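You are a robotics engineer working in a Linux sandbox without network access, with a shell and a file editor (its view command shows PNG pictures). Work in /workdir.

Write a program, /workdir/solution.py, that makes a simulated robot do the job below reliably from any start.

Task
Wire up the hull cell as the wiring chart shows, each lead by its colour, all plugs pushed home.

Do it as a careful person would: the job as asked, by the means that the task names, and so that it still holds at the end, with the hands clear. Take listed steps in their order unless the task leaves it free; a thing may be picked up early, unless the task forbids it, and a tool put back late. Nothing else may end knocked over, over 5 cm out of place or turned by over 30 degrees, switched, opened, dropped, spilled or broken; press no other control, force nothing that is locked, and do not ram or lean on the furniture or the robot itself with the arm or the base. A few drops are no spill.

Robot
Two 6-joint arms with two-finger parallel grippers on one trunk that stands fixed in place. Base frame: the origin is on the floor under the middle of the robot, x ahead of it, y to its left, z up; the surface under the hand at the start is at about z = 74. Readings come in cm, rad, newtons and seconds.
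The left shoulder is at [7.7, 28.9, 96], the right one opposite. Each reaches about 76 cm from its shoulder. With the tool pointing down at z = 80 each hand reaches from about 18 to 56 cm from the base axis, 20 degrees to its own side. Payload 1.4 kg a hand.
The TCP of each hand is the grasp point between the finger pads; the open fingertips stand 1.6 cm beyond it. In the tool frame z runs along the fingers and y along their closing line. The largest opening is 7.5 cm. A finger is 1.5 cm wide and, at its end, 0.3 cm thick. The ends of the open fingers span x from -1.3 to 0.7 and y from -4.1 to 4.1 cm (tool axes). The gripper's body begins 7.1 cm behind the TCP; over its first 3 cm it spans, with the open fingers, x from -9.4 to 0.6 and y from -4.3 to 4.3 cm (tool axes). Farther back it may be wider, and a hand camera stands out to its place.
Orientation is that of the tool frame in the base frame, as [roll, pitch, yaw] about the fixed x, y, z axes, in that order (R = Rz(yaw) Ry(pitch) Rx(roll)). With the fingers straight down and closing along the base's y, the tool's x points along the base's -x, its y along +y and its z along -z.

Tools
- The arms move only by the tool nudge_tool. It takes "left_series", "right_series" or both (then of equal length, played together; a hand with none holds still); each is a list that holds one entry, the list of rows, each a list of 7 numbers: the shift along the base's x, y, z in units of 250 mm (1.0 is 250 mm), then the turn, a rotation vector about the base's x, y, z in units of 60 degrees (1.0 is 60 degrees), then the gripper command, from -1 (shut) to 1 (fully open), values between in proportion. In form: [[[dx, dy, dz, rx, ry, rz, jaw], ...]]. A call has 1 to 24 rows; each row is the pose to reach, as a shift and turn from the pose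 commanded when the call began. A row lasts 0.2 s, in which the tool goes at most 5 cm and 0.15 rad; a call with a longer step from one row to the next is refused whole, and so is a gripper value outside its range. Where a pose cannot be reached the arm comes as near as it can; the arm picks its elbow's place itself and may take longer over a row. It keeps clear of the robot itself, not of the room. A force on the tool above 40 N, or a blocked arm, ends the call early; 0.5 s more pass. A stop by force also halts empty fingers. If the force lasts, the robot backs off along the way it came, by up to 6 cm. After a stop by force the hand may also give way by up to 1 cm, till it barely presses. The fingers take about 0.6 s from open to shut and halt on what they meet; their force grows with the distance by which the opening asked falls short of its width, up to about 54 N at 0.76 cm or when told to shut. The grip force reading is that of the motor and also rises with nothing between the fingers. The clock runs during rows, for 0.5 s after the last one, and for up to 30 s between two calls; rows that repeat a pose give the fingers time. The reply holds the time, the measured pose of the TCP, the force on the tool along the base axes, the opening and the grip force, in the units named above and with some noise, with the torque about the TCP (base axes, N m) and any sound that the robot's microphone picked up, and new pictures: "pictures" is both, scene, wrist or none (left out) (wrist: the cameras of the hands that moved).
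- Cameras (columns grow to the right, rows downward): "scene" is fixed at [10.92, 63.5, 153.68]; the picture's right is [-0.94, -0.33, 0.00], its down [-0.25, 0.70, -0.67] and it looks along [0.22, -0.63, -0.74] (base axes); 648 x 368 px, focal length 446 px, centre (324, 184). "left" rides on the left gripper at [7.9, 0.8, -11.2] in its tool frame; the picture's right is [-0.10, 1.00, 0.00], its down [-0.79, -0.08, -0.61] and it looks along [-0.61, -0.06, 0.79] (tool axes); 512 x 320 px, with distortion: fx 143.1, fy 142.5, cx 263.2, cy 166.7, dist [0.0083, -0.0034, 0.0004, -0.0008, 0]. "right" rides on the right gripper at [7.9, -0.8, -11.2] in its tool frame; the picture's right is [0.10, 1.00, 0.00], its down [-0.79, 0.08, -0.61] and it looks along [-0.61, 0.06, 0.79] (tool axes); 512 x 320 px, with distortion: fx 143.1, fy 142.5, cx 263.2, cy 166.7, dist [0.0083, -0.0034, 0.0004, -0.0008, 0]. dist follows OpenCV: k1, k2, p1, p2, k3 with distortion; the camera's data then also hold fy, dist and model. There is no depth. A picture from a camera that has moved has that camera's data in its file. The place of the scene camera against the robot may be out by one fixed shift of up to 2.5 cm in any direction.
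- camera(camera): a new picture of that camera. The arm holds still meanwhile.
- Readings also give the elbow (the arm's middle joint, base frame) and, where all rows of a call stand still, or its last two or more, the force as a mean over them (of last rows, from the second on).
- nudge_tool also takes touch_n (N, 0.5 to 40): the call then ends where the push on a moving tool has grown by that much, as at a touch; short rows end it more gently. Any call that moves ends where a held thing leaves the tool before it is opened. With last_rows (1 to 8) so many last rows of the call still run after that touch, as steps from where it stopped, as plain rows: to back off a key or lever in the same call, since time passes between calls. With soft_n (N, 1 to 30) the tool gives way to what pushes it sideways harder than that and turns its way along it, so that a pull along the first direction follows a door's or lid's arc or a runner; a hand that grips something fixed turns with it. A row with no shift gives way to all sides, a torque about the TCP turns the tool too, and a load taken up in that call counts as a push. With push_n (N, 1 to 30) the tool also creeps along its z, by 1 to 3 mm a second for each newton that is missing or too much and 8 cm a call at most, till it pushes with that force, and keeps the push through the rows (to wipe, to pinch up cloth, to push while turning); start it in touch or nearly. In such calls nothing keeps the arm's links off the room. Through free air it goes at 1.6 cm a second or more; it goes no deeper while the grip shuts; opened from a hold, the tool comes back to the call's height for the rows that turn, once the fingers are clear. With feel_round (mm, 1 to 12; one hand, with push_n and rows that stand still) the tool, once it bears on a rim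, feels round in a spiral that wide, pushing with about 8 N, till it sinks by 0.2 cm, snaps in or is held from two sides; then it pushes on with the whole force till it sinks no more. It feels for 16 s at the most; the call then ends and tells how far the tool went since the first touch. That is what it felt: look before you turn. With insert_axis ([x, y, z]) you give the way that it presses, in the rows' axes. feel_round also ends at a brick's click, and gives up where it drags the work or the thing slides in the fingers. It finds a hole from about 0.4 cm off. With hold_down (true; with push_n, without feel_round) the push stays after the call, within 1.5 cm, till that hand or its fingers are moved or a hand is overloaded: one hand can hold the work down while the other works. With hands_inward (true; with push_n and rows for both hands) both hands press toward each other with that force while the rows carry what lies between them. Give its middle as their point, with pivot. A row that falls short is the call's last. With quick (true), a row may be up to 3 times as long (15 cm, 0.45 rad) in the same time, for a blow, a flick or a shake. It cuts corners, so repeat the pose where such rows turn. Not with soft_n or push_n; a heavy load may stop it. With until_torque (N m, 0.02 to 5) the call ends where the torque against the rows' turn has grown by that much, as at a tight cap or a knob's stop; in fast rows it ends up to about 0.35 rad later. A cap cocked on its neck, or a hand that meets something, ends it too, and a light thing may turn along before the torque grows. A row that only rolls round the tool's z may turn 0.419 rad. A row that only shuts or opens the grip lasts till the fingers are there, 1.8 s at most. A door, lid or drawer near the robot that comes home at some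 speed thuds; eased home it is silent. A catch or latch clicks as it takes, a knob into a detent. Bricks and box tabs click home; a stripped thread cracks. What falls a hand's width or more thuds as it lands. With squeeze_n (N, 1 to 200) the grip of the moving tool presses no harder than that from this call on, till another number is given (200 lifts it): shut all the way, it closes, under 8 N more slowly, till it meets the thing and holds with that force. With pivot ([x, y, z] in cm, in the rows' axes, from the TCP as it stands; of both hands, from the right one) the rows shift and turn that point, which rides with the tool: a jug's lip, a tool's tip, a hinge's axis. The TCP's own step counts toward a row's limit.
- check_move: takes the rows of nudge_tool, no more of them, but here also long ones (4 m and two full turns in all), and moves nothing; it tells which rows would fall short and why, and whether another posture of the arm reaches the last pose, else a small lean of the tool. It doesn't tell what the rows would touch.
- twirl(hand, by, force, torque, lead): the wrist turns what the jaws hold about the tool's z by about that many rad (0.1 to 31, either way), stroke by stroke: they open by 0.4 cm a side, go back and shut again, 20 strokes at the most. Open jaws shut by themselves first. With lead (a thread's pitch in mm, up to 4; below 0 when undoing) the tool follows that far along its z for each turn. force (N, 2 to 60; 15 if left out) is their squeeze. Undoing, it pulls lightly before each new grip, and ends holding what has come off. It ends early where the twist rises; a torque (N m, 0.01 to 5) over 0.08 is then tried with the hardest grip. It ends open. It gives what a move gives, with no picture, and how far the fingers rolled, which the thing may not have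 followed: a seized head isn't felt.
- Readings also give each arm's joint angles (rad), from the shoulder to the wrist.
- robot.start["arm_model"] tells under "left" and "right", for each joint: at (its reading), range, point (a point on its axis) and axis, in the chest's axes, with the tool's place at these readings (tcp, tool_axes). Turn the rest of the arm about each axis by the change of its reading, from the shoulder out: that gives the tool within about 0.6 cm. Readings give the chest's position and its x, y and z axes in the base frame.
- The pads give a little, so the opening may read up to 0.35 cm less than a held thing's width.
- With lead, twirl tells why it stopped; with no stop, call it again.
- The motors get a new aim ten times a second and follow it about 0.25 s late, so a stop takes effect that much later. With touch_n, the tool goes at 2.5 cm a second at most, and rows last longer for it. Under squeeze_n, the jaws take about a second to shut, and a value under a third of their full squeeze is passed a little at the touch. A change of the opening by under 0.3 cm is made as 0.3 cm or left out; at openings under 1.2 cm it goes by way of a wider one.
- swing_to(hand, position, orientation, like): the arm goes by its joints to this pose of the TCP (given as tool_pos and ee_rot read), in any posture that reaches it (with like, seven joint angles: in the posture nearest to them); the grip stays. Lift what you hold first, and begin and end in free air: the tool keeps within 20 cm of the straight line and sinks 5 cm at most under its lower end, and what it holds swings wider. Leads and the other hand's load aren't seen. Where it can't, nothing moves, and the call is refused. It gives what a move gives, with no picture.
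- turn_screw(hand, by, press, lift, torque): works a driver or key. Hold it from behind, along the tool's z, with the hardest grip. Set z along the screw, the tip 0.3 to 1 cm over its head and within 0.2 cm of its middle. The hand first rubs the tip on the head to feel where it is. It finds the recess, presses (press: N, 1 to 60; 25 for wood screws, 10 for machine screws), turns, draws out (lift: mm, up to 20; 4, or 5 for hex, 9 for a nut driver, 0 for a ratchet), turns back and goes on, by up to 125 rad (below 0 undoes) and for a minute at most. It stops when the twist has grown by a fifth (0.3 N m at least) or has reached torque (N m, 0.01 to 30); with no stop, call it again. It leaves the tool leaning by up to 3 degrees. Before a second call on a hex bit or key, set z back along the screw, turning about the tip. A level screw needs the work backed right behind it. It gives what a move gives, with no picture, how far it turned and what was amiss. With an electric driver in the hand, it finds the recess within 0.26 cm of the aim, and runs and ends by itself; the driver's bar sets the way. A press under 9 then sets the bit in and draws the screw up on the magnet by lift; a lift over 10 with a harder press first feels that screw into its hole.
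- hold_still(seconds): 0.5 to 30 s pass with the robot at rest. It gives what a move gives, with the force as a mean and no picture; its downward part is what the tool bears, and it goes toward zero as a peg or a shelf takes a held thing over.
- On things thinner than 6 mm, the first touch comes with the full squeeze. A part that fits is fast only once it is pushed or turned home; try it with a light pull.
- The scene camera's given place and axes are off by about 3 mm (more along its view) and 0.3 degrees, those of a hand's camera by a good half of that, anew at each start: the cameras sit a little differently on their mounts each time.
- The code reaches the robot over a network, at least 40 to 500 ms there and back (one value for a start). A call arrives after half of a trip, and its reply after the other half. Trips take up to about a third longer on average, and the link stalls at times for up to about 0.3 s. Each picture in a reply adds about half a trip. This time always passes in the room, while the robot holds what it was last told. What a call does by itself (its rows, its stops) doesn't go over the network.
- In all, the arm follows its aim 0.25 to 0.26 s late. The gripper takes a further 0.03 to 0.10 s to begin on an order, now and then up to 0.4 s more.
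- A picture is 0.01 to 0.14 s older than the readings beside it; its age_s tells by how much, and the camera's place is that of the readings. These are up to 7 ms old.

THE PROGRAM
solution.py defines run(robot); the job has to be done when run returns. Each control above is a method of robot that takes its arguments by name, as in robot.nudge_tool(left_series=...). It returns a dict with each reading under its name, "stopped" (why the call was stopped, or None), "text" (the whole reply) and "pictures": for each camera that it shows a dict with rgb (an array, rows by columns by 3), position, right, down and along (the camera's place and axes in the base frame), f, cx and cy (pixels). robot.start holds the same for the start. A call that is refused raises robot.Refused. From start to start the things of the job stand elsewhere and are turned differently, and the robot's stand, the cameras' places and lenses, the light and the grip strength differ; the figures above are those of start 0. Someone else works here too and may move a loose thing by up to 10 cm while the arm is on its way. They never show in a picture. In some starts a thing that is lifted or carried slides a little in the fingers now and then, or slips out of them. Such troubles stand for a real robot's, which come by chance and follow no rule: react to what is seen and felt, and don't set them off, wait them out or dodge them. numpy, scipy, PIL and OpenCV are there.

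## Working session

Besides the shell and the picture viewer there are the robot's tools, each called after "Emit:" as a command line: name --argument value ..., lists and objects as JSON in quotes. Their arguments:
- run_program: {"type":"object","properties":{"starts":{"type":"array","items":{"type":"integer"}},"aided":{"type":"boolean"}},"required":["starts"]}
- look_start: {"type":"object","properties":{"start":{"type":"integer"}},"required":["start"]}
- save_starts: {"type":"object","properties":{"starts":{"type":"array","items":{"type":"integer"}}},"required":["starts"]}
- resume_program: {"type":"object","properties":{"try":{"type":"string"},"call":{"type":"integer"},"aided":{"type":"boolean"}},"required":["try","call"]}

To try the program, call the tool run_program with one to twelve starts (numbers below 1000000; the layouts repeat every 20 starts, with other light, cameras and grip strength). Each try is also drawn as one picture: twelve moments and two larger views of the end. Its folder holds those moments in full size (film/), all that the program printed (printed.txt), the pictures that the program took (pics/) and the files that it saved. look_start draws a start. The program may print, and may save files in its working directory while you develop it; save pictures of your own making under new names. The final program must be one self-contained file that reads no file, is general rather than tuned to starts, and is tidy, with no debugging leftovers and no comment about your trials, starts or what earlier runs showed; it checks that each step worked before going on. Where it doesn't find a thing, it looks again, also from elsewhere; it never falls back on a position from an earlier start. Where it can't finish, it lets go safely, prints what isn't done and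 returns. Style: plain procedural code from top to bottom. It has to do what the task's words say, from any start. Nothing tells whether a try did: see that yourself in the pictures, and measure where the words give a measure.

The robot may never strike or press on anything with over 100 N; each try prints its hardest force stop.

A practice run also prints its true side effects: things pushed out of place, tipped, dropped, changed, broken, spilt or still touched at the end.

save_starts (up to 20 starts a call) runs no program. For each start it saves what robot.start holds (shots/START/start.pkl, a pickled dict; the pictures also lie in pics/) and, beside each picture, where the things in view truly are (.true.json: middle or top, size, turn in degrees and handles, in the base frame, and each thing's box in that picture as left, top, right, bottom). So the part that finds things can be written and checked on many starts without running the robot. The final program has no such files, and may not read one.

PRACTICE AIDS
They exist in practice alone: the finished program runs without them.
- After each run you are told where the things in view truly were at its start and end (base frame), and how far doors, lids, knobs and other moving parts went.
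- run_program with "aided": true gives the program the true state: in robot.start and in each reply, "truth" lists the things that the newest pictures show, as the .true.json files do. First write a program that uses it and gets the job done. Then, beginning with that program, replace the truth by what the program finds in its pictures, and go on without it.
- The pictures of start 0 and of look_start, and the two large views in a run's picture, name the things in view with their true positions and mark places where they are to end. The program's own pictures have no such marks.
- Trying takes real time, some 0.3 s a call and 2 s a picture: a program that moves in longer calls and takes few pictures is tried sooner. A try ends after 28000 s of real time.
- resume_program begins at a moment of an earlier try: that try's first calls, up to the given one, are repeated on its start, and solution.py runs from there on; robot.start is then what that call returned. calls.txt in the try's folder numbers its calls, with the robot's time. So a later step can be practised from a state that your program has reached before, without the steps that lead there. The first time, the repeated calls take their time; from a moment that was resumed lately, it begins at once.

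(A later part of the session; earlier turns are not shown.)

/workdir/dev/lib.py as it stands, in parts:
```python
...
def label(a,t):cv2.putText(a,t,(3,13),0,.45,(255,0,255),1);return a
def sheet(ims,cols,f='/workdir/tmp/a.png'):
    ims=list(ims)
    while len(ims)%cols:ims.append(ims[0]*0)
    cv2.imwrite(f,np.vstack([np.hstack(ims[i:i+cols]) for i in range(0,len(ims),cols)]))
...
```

View /workdir/runs/044_start102/film.png

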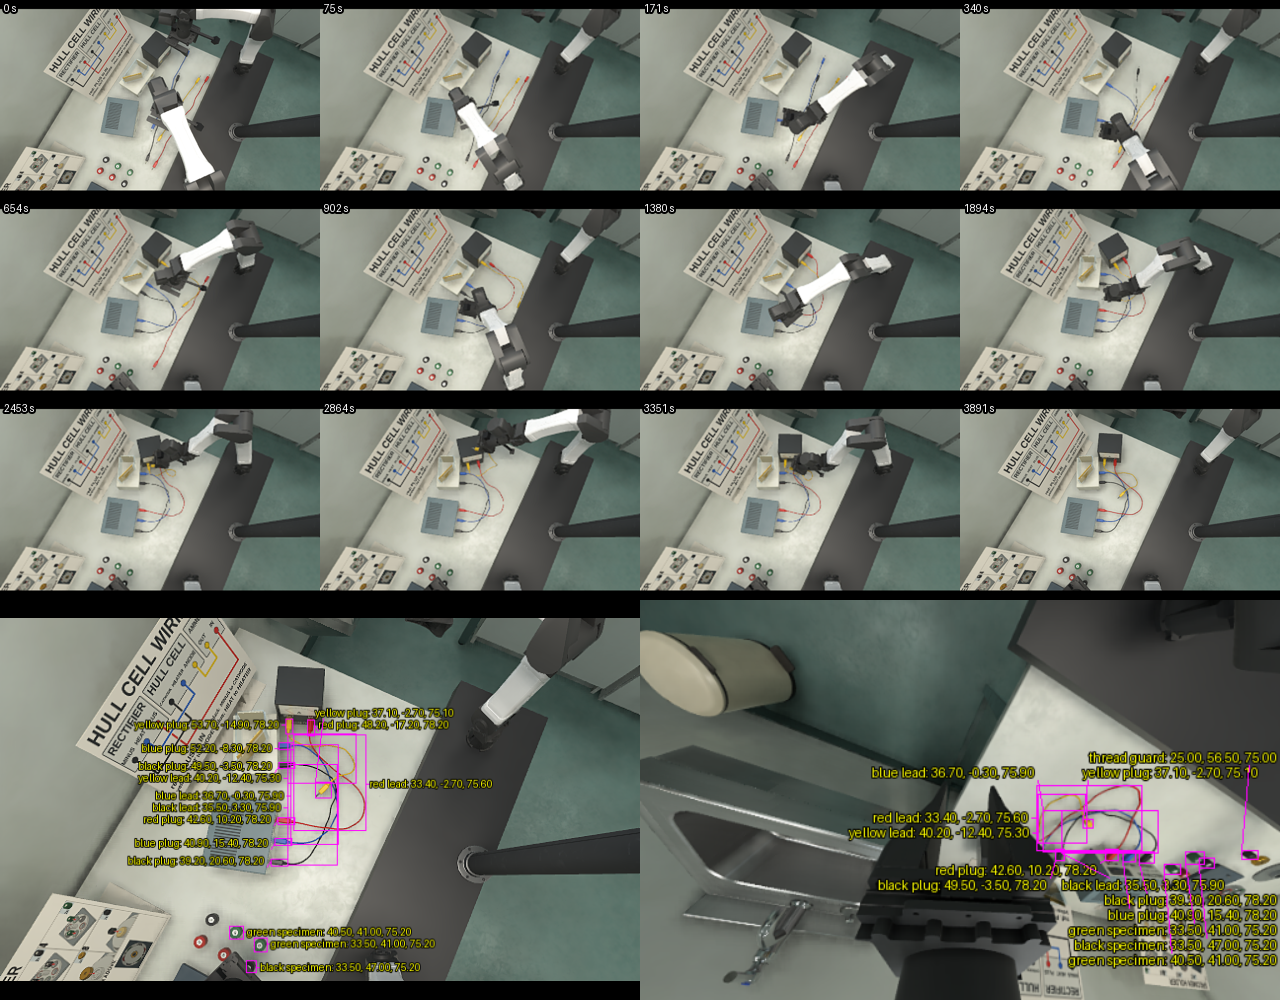

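```bash
cd /workdir/dev; cat > p1.py <<'E'
from lib import *
import json,os
# p1.py RUN t0 t1 [step] [cols] : wrist pictures of a tidy run between two times
run=sys.argv[1];t0,t1=map(float,sys.argv[2:4]);step=int(sys.argv[4]) if len(sys.argv)>4 else 1
C=[l.split() for l in open(f'/workdir/runs/{run}/calls.txt')];cams=[(int(c[0]),float(c[1])) for c in C if len(c)>3 and c[3]=='camera']
F=[f for f in sorted(glob.glob(f'/workdir/runs/{run}/pics/*.png'),key=lambda f:int(os.path.basename(f).split('_')[0])) if not os.path.basename(f).startswith('000')]
ims=[]
for (n,t),f in [x for x in zip(cams,F) if t0<=x[0][1]<=t1][::step][:20]:
    a=cv2.imread(f)[::-1,::-1];a=(255*(a/255.)**.75).astype(np.uint8)[40:,56:456]
    ims.append(label(np.ascontiguousarray(a),'%d %.0fs %s'%(n,t,os.path.basename(f)[:-4])))
print(len(cams),len(F),len(ims));sheet(ims,4)
E
python p1.py 044_start102 560 1010 2
```

```text
338 338 20
```

View /workdir/tmp/a.png

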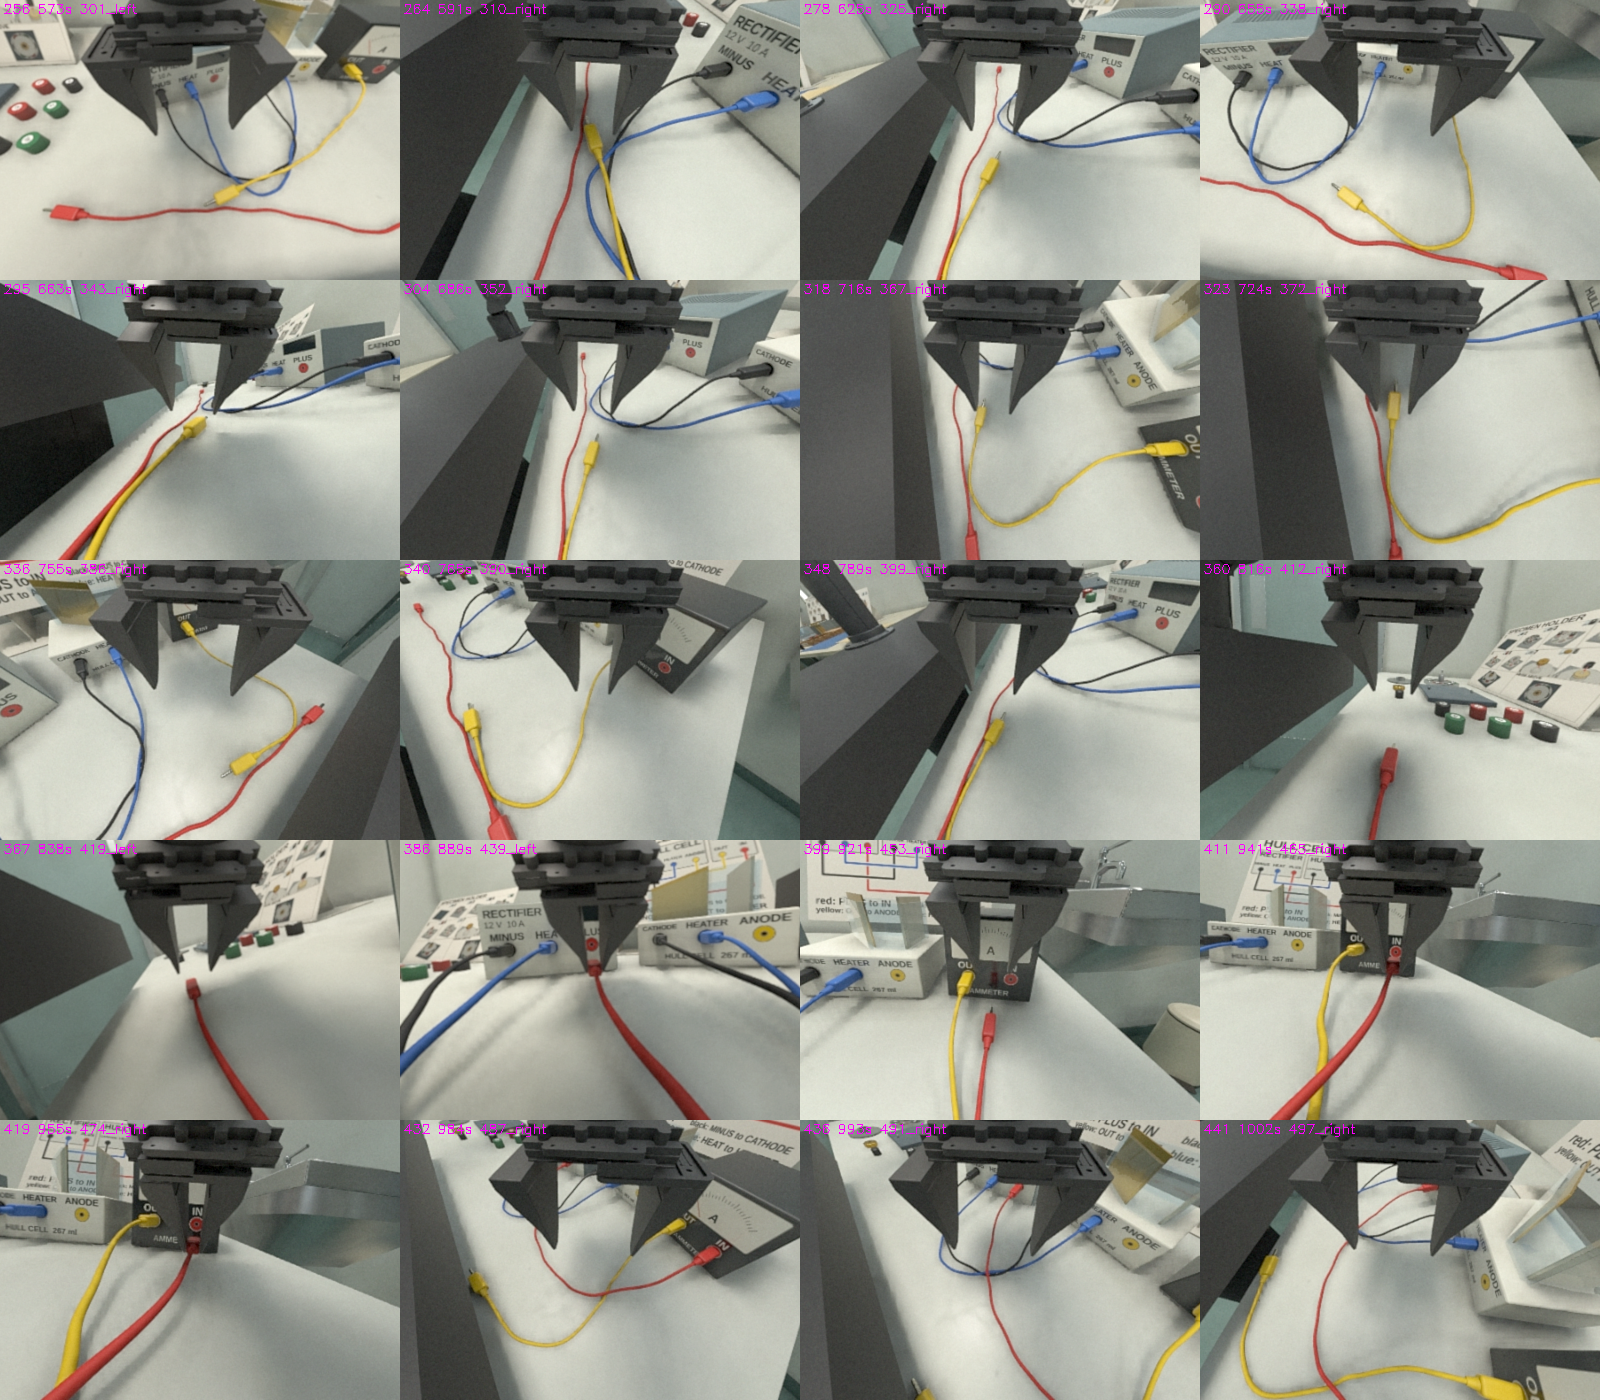

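```bash
cd /workdir/dev; python p1.py 044_start102 1000 1560 3; cp ../tmp/a.png ../tmp/b.png; python p1.py 044_start102 1560 2100 3
```

```text
338 338 19
338 338 12
```

View /workdir/tmp/b.png

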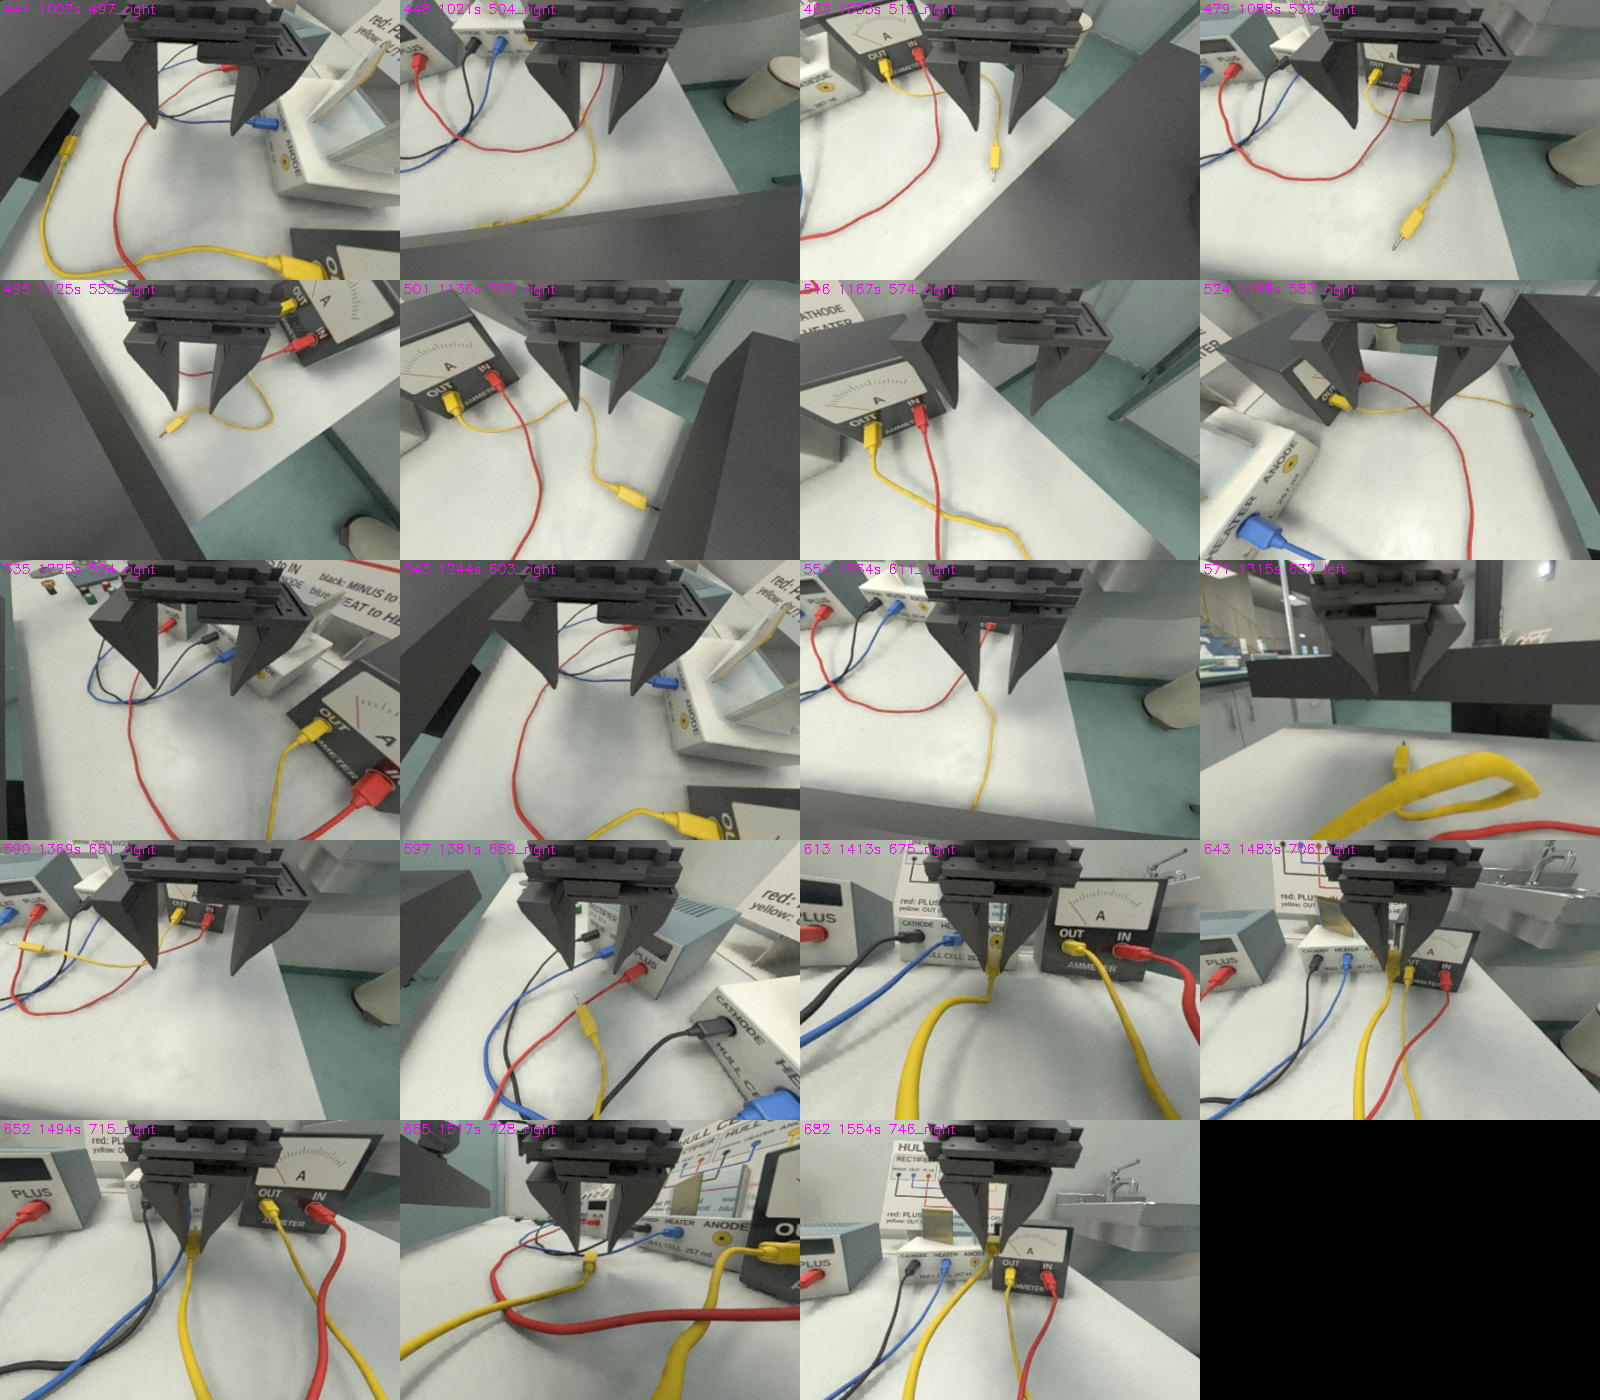

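View /workdir/tmp/a.png

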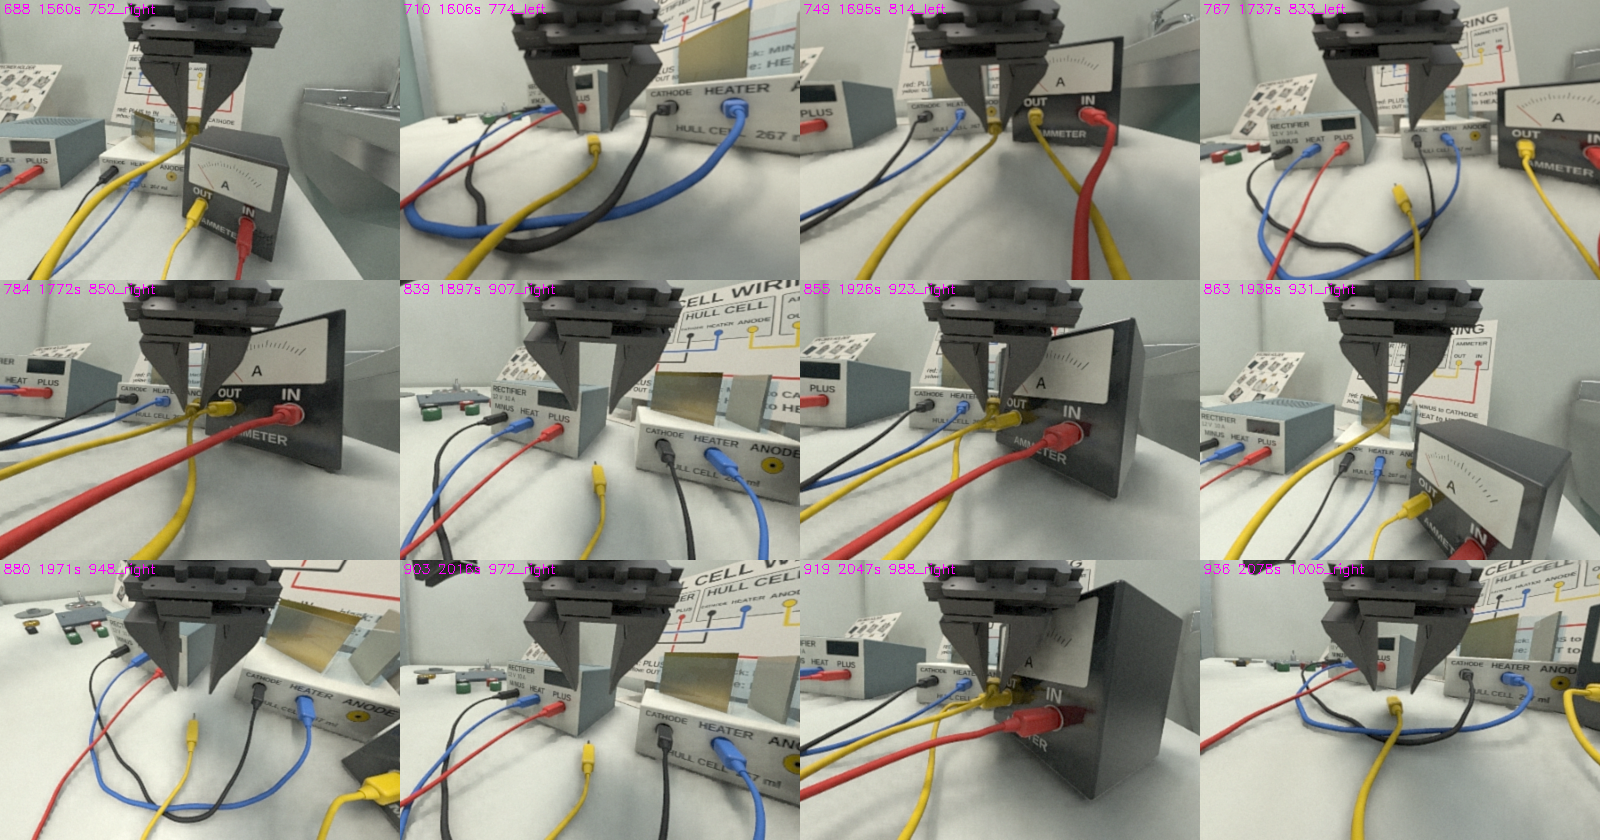

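```bash
cd /workdir; ls; ls runs 2>/dev/null | tail -30; wc -l parts/*.py
```

```text
__pycache__
dev
final.py
mk.sh
parts
parts_035
parts_042
parts_043
pics
runs
shots
sol_044.py
solution.py
start0
tmp
042_start30
042_start31
042_start33
042_start35
042_start36
042_start37
043_start24
043_start26
043_start27
043_start28
043_start32
043_start34
043_start40
043_start41
043_start42
043_start43
043_start45
043_start57
044_start100
044_start101
044_start102
044_start103
044_start104
044_start105
044_start106
044_start107
044_start108
044_start109
044_start110
044_start111
   250 parts/a_head.py
    21 parts/b_shapes.py
   138 parts/c_vision.py
   201 parts/d_devices.py
   184 parts/e_plugs.py
   234 parts/f_motion.py
   113 parts/g_survey.py
   323 parts/h_plan.py
   127 parts/i_pick.py
   171 parts/i_tug.py
   177 parts/j_insert.py
   141 parts/k_run.py
  2080 total
```

View /workdir/runs/044_start103/film.png

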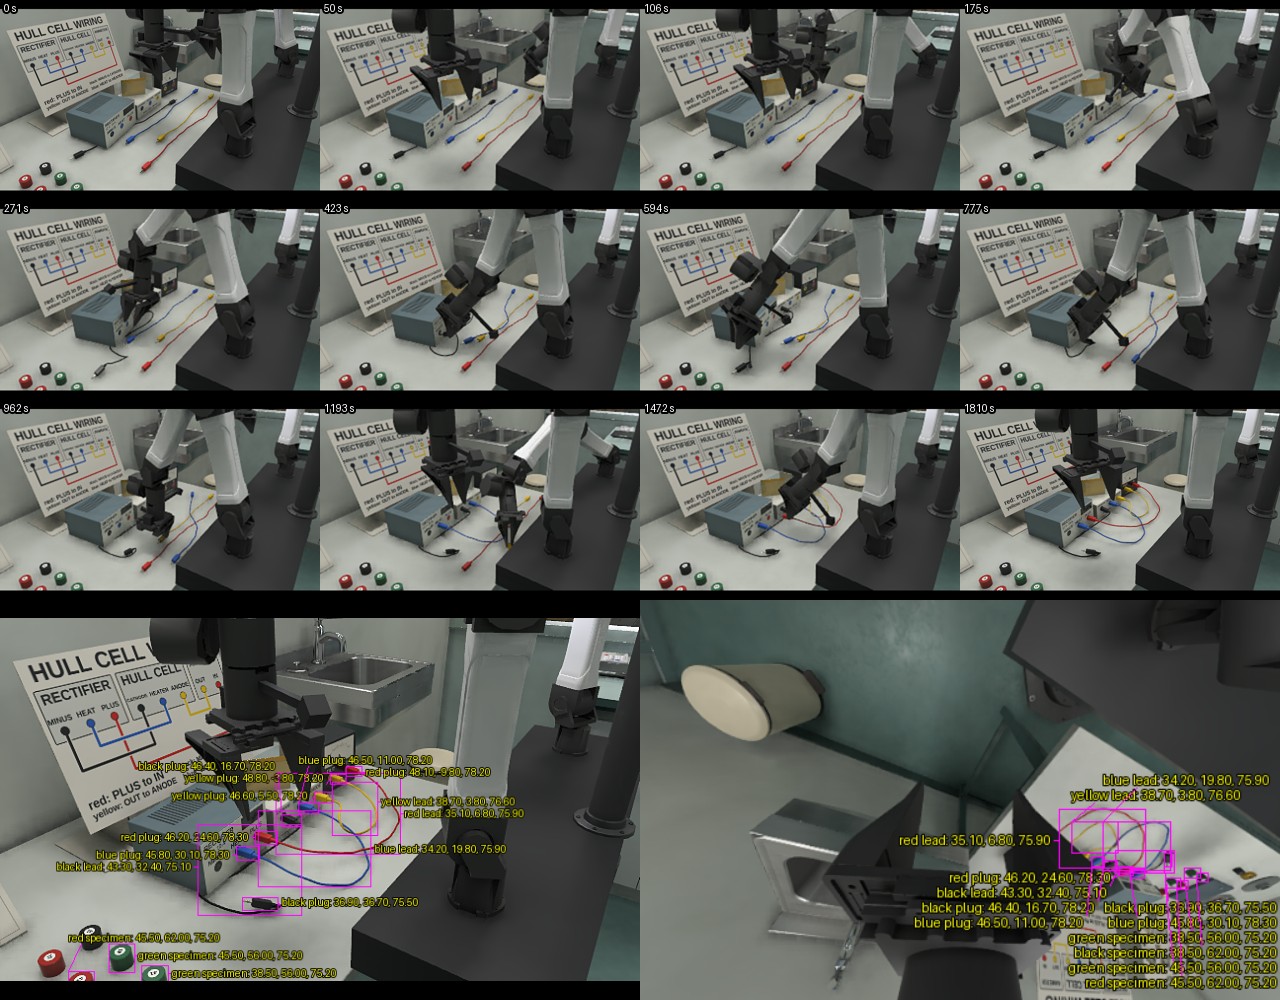

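```bash
cd /workdir; ls runs/044_start103; cat runs/044_start103/printed.txt; cat parts/a_head.py parts/b_shapes.py
```

```text
calls.txt
film
film.png
pics
printed.txt
solution.py
While freeing the left hand: left hand out of reach, approached as far as the arm can
While freeing the left hand: there is no clear way
While freeing the left hand: there is no clear way
Not done: there is no black plug in MINUS of the rectifier
"""Wire up the Hull cell: put both plugs of each lead into the sockets that the chart names.

Lengths are in cm, angles in rad, poses are 4 x 4 matrices in the base frame. A plug's frame has its
origin in the middle of the body and x along the pin. A device's frame has its origin on the table
under the middle of the front panel and x pointing into the device.
"""
import contextlib
import functools
import itertools

import cv2
import numpy as np
from scipy import ndimage
from scipy.linalg import block_diag
from scipy.optimize import least_squares
from scipy.spatial.transform import Rotation

DEG = np.pi / 180
HANDS = ("left", "right")
SIDE = {"left": 1, "right": -1}
OTHER = {"left": "right", "right": "left"}
TABLE = 74.0

# The wiring chart, left socket first. Each socket is ringed in the colour of its lead.
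CHART = {"black": ("MINUS", "CATHODE"), "blue": ("HEAT", "HEATER"),
         "yellow": ("ANODE", "OUT"), "red": ("PLUS", "IN")}
LEAD_LENGTH = {"black": 42.0, "blue": 42.0, "yellow": 34.0, "red": 50.0}
# Depth, width and height of each device.
DEVICES = {"rectifier": (16.0, 18.0, 10.3), "hull cell": (12.0, 17.0, 14.2), "ammeter": (11.0, 12.5, 12.8)}
# Device, ring colour and distance to the left of the panel's middle.
SOCKETS = {"MINUS": ("rectifier", "black", 5.5), "HEAT": ("rectifier", "blue", 0.0),
           "PLUS": ("rectifier", "red", -5.5), "CATHODE": ("hull cell", "black", 5.5),
           "HEATER": ("hull cell", "blue", 0.0), "ANODE": ("hull cell", "yellow", -5.5),
           "OUT": ("ammeter", "yellow", 3.0), "IN": ("ammeter", "red", -3.0)}
SOCKET_HEIGHT = 4.2
RING_RADIUS = 1.0
BODY = 1.6      # half the length of a plug's body
HALF = 0.7      # half its width
PIN = 1.4       # length of the pin
SLEEVE = 1.2    # length of the sleeve round the cord
CORD = 0.25     # radius of the cord
CLOSE = 24.0    # from nearer than this a plug is seen well
SLAB = (np.eye(4), (-20, -44, 79), (16.3, 44, 86))    # the robot's own deck, which overhangs the table

GROUND = np.stack(np.meshgrid(np.arange(18, 60, 2), np.arange(-44, 56, 2), TABLE + HALF), -1).reshape(-1, 3)

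JOINTS = [0, 1, 3, 4, 5, 6]
FRICTION = np.array([0.006, 0.014, 0.006, 0.009, 0.012, 0.006])    # how far each joint trails its aim
STIFFNESS = np.array([80.0, 80.0, 80.0, 20.0, 15.0, 15.0])         # N m per rad
BACKLASH = np.array([0.18, 0.0, 0.0, 0.03, 0.06, 0.08]) * DEG      # how far each joint trails its reading
SLACK = np.array([0.1, 0.12, 0.15, 0.25, 0.3, 0.3]) * DEG          # what is left unexplained in a posture


# ---------------------------------------------------------------- geometry

def turn(vector):
    return cv2.Rodrigues(np.asarray(vector, float))[0]


def turn_vector(rotation):
    return cv2.Rodrigues(np.ascontiguousarray(rotation))[0].ravel()


def pose(position=(0, 0, 0), rotation=np.eye(3)):
    matrix = np.eye(4)
    matrix[:3, :3], matrix[:3, 3] = rotation, position
    return matrix


def flat_pose(x, y, z, yaw):
    return pose((x, y, z), turn((0, 0, yaw)))


def inverse(frame):
    return pose(-frame[:3, 3] @ frame[:3, :3], frame[:3, :3].T)


def carry(frame, points):
    return np.asarray(points, float) @ frame[:3, :3].T + frame[:3, 3]


def shifted(frame, shift):
    return pose(frame[:3, 3] + shift, frame[:3, :3])


def difference(goal, frame):
    """Shift and rotation vector that take frame to goal."""
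    return np.r_[goal[:3, 3] - frame[:3, 3], turn_vector(goal[:3, :3] @ frame[:3, :3].T)]


def distance_between(frame, other):
    return np.linalg.norm(frame[:3, 3] - other[:3, 3])


def between(frame, goal, share):
    step = difference(goal, frame) * share
    return pose(frame[:3, 3] + step[:3], turn(step[3:]) @ frame[:3, :3])


def heading(frame):
    return np.arctan2(frame[1, 0], frame[0, 0])


def wrapped(angle):
    return (angle + np.pi) % (2 * np.pi) - np.pi


def hand_pose(position, yaw=0.0, tilt=0.0, lean=0.0):
    """Fingers down, tilted forward, leant about the forward line, then turned by yaw."""
    return pose(position, turn((0, 0, yaw)) @ turn((lean, 0, 0)) @ turn((0, -tilt, 0)) @ np.diag([-1.0, 1, -1]))


def doubt(*spreads):
    return np.diag(np.square(spreads))


def box_distance(points, box):
    """Signed distance of points from a box given as (frame, low corner, high corner)."""
    frame, low, high = box
    local = carry(inverse(frame), points)
    out = np.maximum(np.subtract(low, local), np.subtract(local, high))
    return np.linalg.norm(np.maximum(out, 0), axis=-1) + np.minimum(out.max(-1), 0)


def box_hides(eye, points, box):
    """Which points lie behind the box when seen from eye."""
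    frame, low, high = box
    start = carry(inverse(frame), eye)
    ray = carry(inverse(frame), points) - start + 1e-9
    a, b = (low - start) / ray, (high - start) / ray
    enter, leave = np.minimum(a, b).max(-1), np.maximum(a, b).min(-1)
    return (enter < leave) & (enter < 1) & (leave > 0)


# ---------------------------------------------------------------- arm model

def forward(arm, joints):
    """Tool pose, and a point on and the direction of each joint's axis."""
    rotation, shift = np.eye(3), np.zeros(3)
    points, axes = np.empty((6, 3)), np.empty((6, 3))
    for j in range(6):
        points[j], axes[j] = rotation @ arm["points"][j] + shift, rotation @ arm["axes"][j]
        step = turn(axes[j] * (joints[j] - arm["at"][j]))
        rotation, shift = step @ rotation, step @ (shift - points[j]) + points[j]
    return pose(shift, rotation) @ arm["tool"], points, axes


def jacobian(arm, joints):
    tool, points, axes = forward(arm, joints)
    return tool, np.vstack([np.cross(axes, tool[:3, 3] - points).T, axes.T])


def solve(arm, goal, joints):
    """Joint angles that put the tool at goal, starting the search from joints; or None."""
    weight = np.array([0.05, 0.05, 0.05, 1, 1, 1])
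    for _ in range(25):
        tool, slope = jacobian(arm, joints)
        error, slope = difference(goal, tool) * weight, slope * weight[:, None]
        if np.abs(error).max() < 1e-4:
            return joints
        step = np.linalg.solve(slope.T @ slope + 3e-4 * np.eye(6), slope.T @ error)
        new = np.clip(joints + step * min(1, 0.7 / np.abs(step).max()), arm["low"] - 0.1, arm["high"] + 0.1)
        if np.abs(new - joints).max() < 0.05 * min(np.abs(error).max(), 0.1):
            return None
        joints = new
    return None


def read_pose(reply, hand):
    return pose(reply[hand + "_tool_pos"], Rotation.from_euler("xyz", reply[hand + "_ee_rot"]).as_matrix())


def new_arm(start, hand):
    model = start["arm_model"][hand]
    chest = pose(start["chest position"], np.array(start["chest axes"]).T)
    axes = np.array(model["axis"])[JOINTS] @ chest[:3, :3].T
    low, high = np.array(model["range"])[JOINTS].T
    tool_axes = Rotation.from_matrix(np.array(model["tool_axes"]).T).as_matrix()
    picture = start["pictures"][hand]
    camera_axes = np.array([picture["right"], picture["down"], picture["along"]]).T
    camera = pose(picture["position"], Rotation.from_matrix(camera_axes).as_matrix())
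    return {"at": np.array(model["at"])[JOINTS], "low": low, "high": high,
            "points": carry(chest, np.array(model["point"])[JOINTS]),
            "axes": axes / np.linalg.norm(axes, axis=1, keepdims=True),
            "tool": chest @ pose(model["tcp"], tool_axes),
            "mount": inverse(read_pose(start, hand)) @ camera,
            "joints": np.array(start[hand + "_joint angles"])[JOINTS],
            "aim": np.array(start[hand + "_joint angles"])[JOINTS], "lash": np.zeros(6), "slack": np.zeros(6),
            "droop": np.zeros(6), "stopped": False, "opening": start[hand + "_finger_gap"], "held": None}


def new_job(robot):
    """All that is known. The state holds each arm's joint offsets and shift, and each device's x, y and yaw."""
    spread = np.tile(np.r_[np.array([0.7, 1, 1, 3, 2, 4]) * DEG, 0.7, 0.7, 0.6], 2)
    job = {"robot": robot, "arms": {hand: new_arm(robot.start, hand) for hand in HANDS},
           "state": np.zeros(27), "covariance": np.diag(np.r_[spread, np.tile([30, 30, 1], 3)] ** 2),
           "found": set(), "plugged": set(), "wedged": set(), "loose": [], "decoys": [], "misses": [], "sounds": [],
           "stations": [], "views": [], "order": list(CHART), "edges": [13.0, -55.0],
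           "leads": {colour: {"chance": np.exp(-(((GROUND[:, :2] - (38, 5)) / (18, 42)) ** 4).sum(1)),
                              "looks": 0, "shifts": 0, "tugs": 0, "caught": None, "drawn": False} for colour in CHART}}
    take_in(job, robot.start)
    return job


def take_in(job, reply):
    """Store a reply; the joint angles are refined by the tool's pose, which is read more finely."""
    job["reply"] = reply
    job["sounds"] += [str(reply["heard"])] if reply.get("heard") else []
    for hand, arm in job["arms"].items():
        joints = np.array(reply[hand + "_joint angles"])[JOINTS]
        tool, slope = jacobian(arm, joints)
        weight = np.array([0.3, 0.3, 0.3, 1, 1, 1])
        slope, error = slope * weight[:, None], difference(read_pose(reply, hand), tool) * weight
        joints = joints + np.linalg.solve(slope.T @ slope + 0.1 * np.eye(6), slope.T @ error)
        arm["lash"] = np.clip(arm["lash"] - (joints - arm["joints"]), -BACKLASH, BACKLASH)
        arm["joints"], arm["gap"] = joints, reply[hand + "_finger_gap"]


def arm_part(hand):
    return slice(9 * HANDS.index(hand), 9 * HANDS.index(hand) + 9)


def device_part(device):
    return slice(18 + 3 * list(DEVICES).index(device), 21 + 3 * list(DEVICES).index(device))


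def true_pose(job, hand, joints, state):
    errors = state[arm_part(hand)]
    return shifted(forward(job["arms"][hand], joints + errors[:6])[0], errors[6:])


def tool_pose(job, hand):
    """Where the tool truly is."""
    arm = job["arms"][hand]
    return true_pose(job, hand, arm["joints"] + arm["lash"] + arm["slack"], job["state"])


def device_pose(state, device):
    x, y, yaw = state[device_part(device)]
    return flat_pose(x, y, TABLE, yaw)


def socket_pose(state, socket):
    device, _, offset = SOCKETS[socket]
    return device_pose(state, device) @ pose((0, offset, SOCKET_HEIGHT))


def sockets_of(device):
    return [socket for socket in SOCKETS if SOCKETS[socket][0] == device]


# ---------------------------------------------------------------- shapes

def circle(x, radius, count=16):
    angles = np.arange(count) * 2 * np.pi / count
    return np.c_[np.full(count, x), radius * np.cos(angles), radius * np.sin(angles)]


def plug_shape():
    """The corners of a plug's two convex parts: the body with its rounded edges, and the sleeve."""
    signs = np.array(list(itertools.product((-1, 1), repeat=3)))
    body = np.vstack([signs * (np.array([BODY, HALF, HALF]) - 0.15 * (1 - row)) for row in np.eye(3)])
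    return [body, np.vstack([circle(-BODY, 0.5), circle(-BODY - SLEEVE, 0.28)])]


def finger_shape(gap):
    """The corners of the convex parts of the fingers in the tool frame: both tips, then both roots."""
    tip = [(0.7, 0.0, 1.6), (0.7, 0.25, 1.6), (-1.3, 0.1, 1.6), (0.45, 0.85, -0.75), (-3.2, 0.2, -0.75)]
    root = [(0.45, 0.85, -0.75), (-3.2, 0.2, -0.75), (0.45, 2.8, -5.0), (0.7, 2.6, -7.0), (-9.4, 0.2, -4.8)]
    return [(np.array(part) + (0, gap / 2, 0)) * (1, side, 1) for part in (tip, root) for side in (1, -1)]
```

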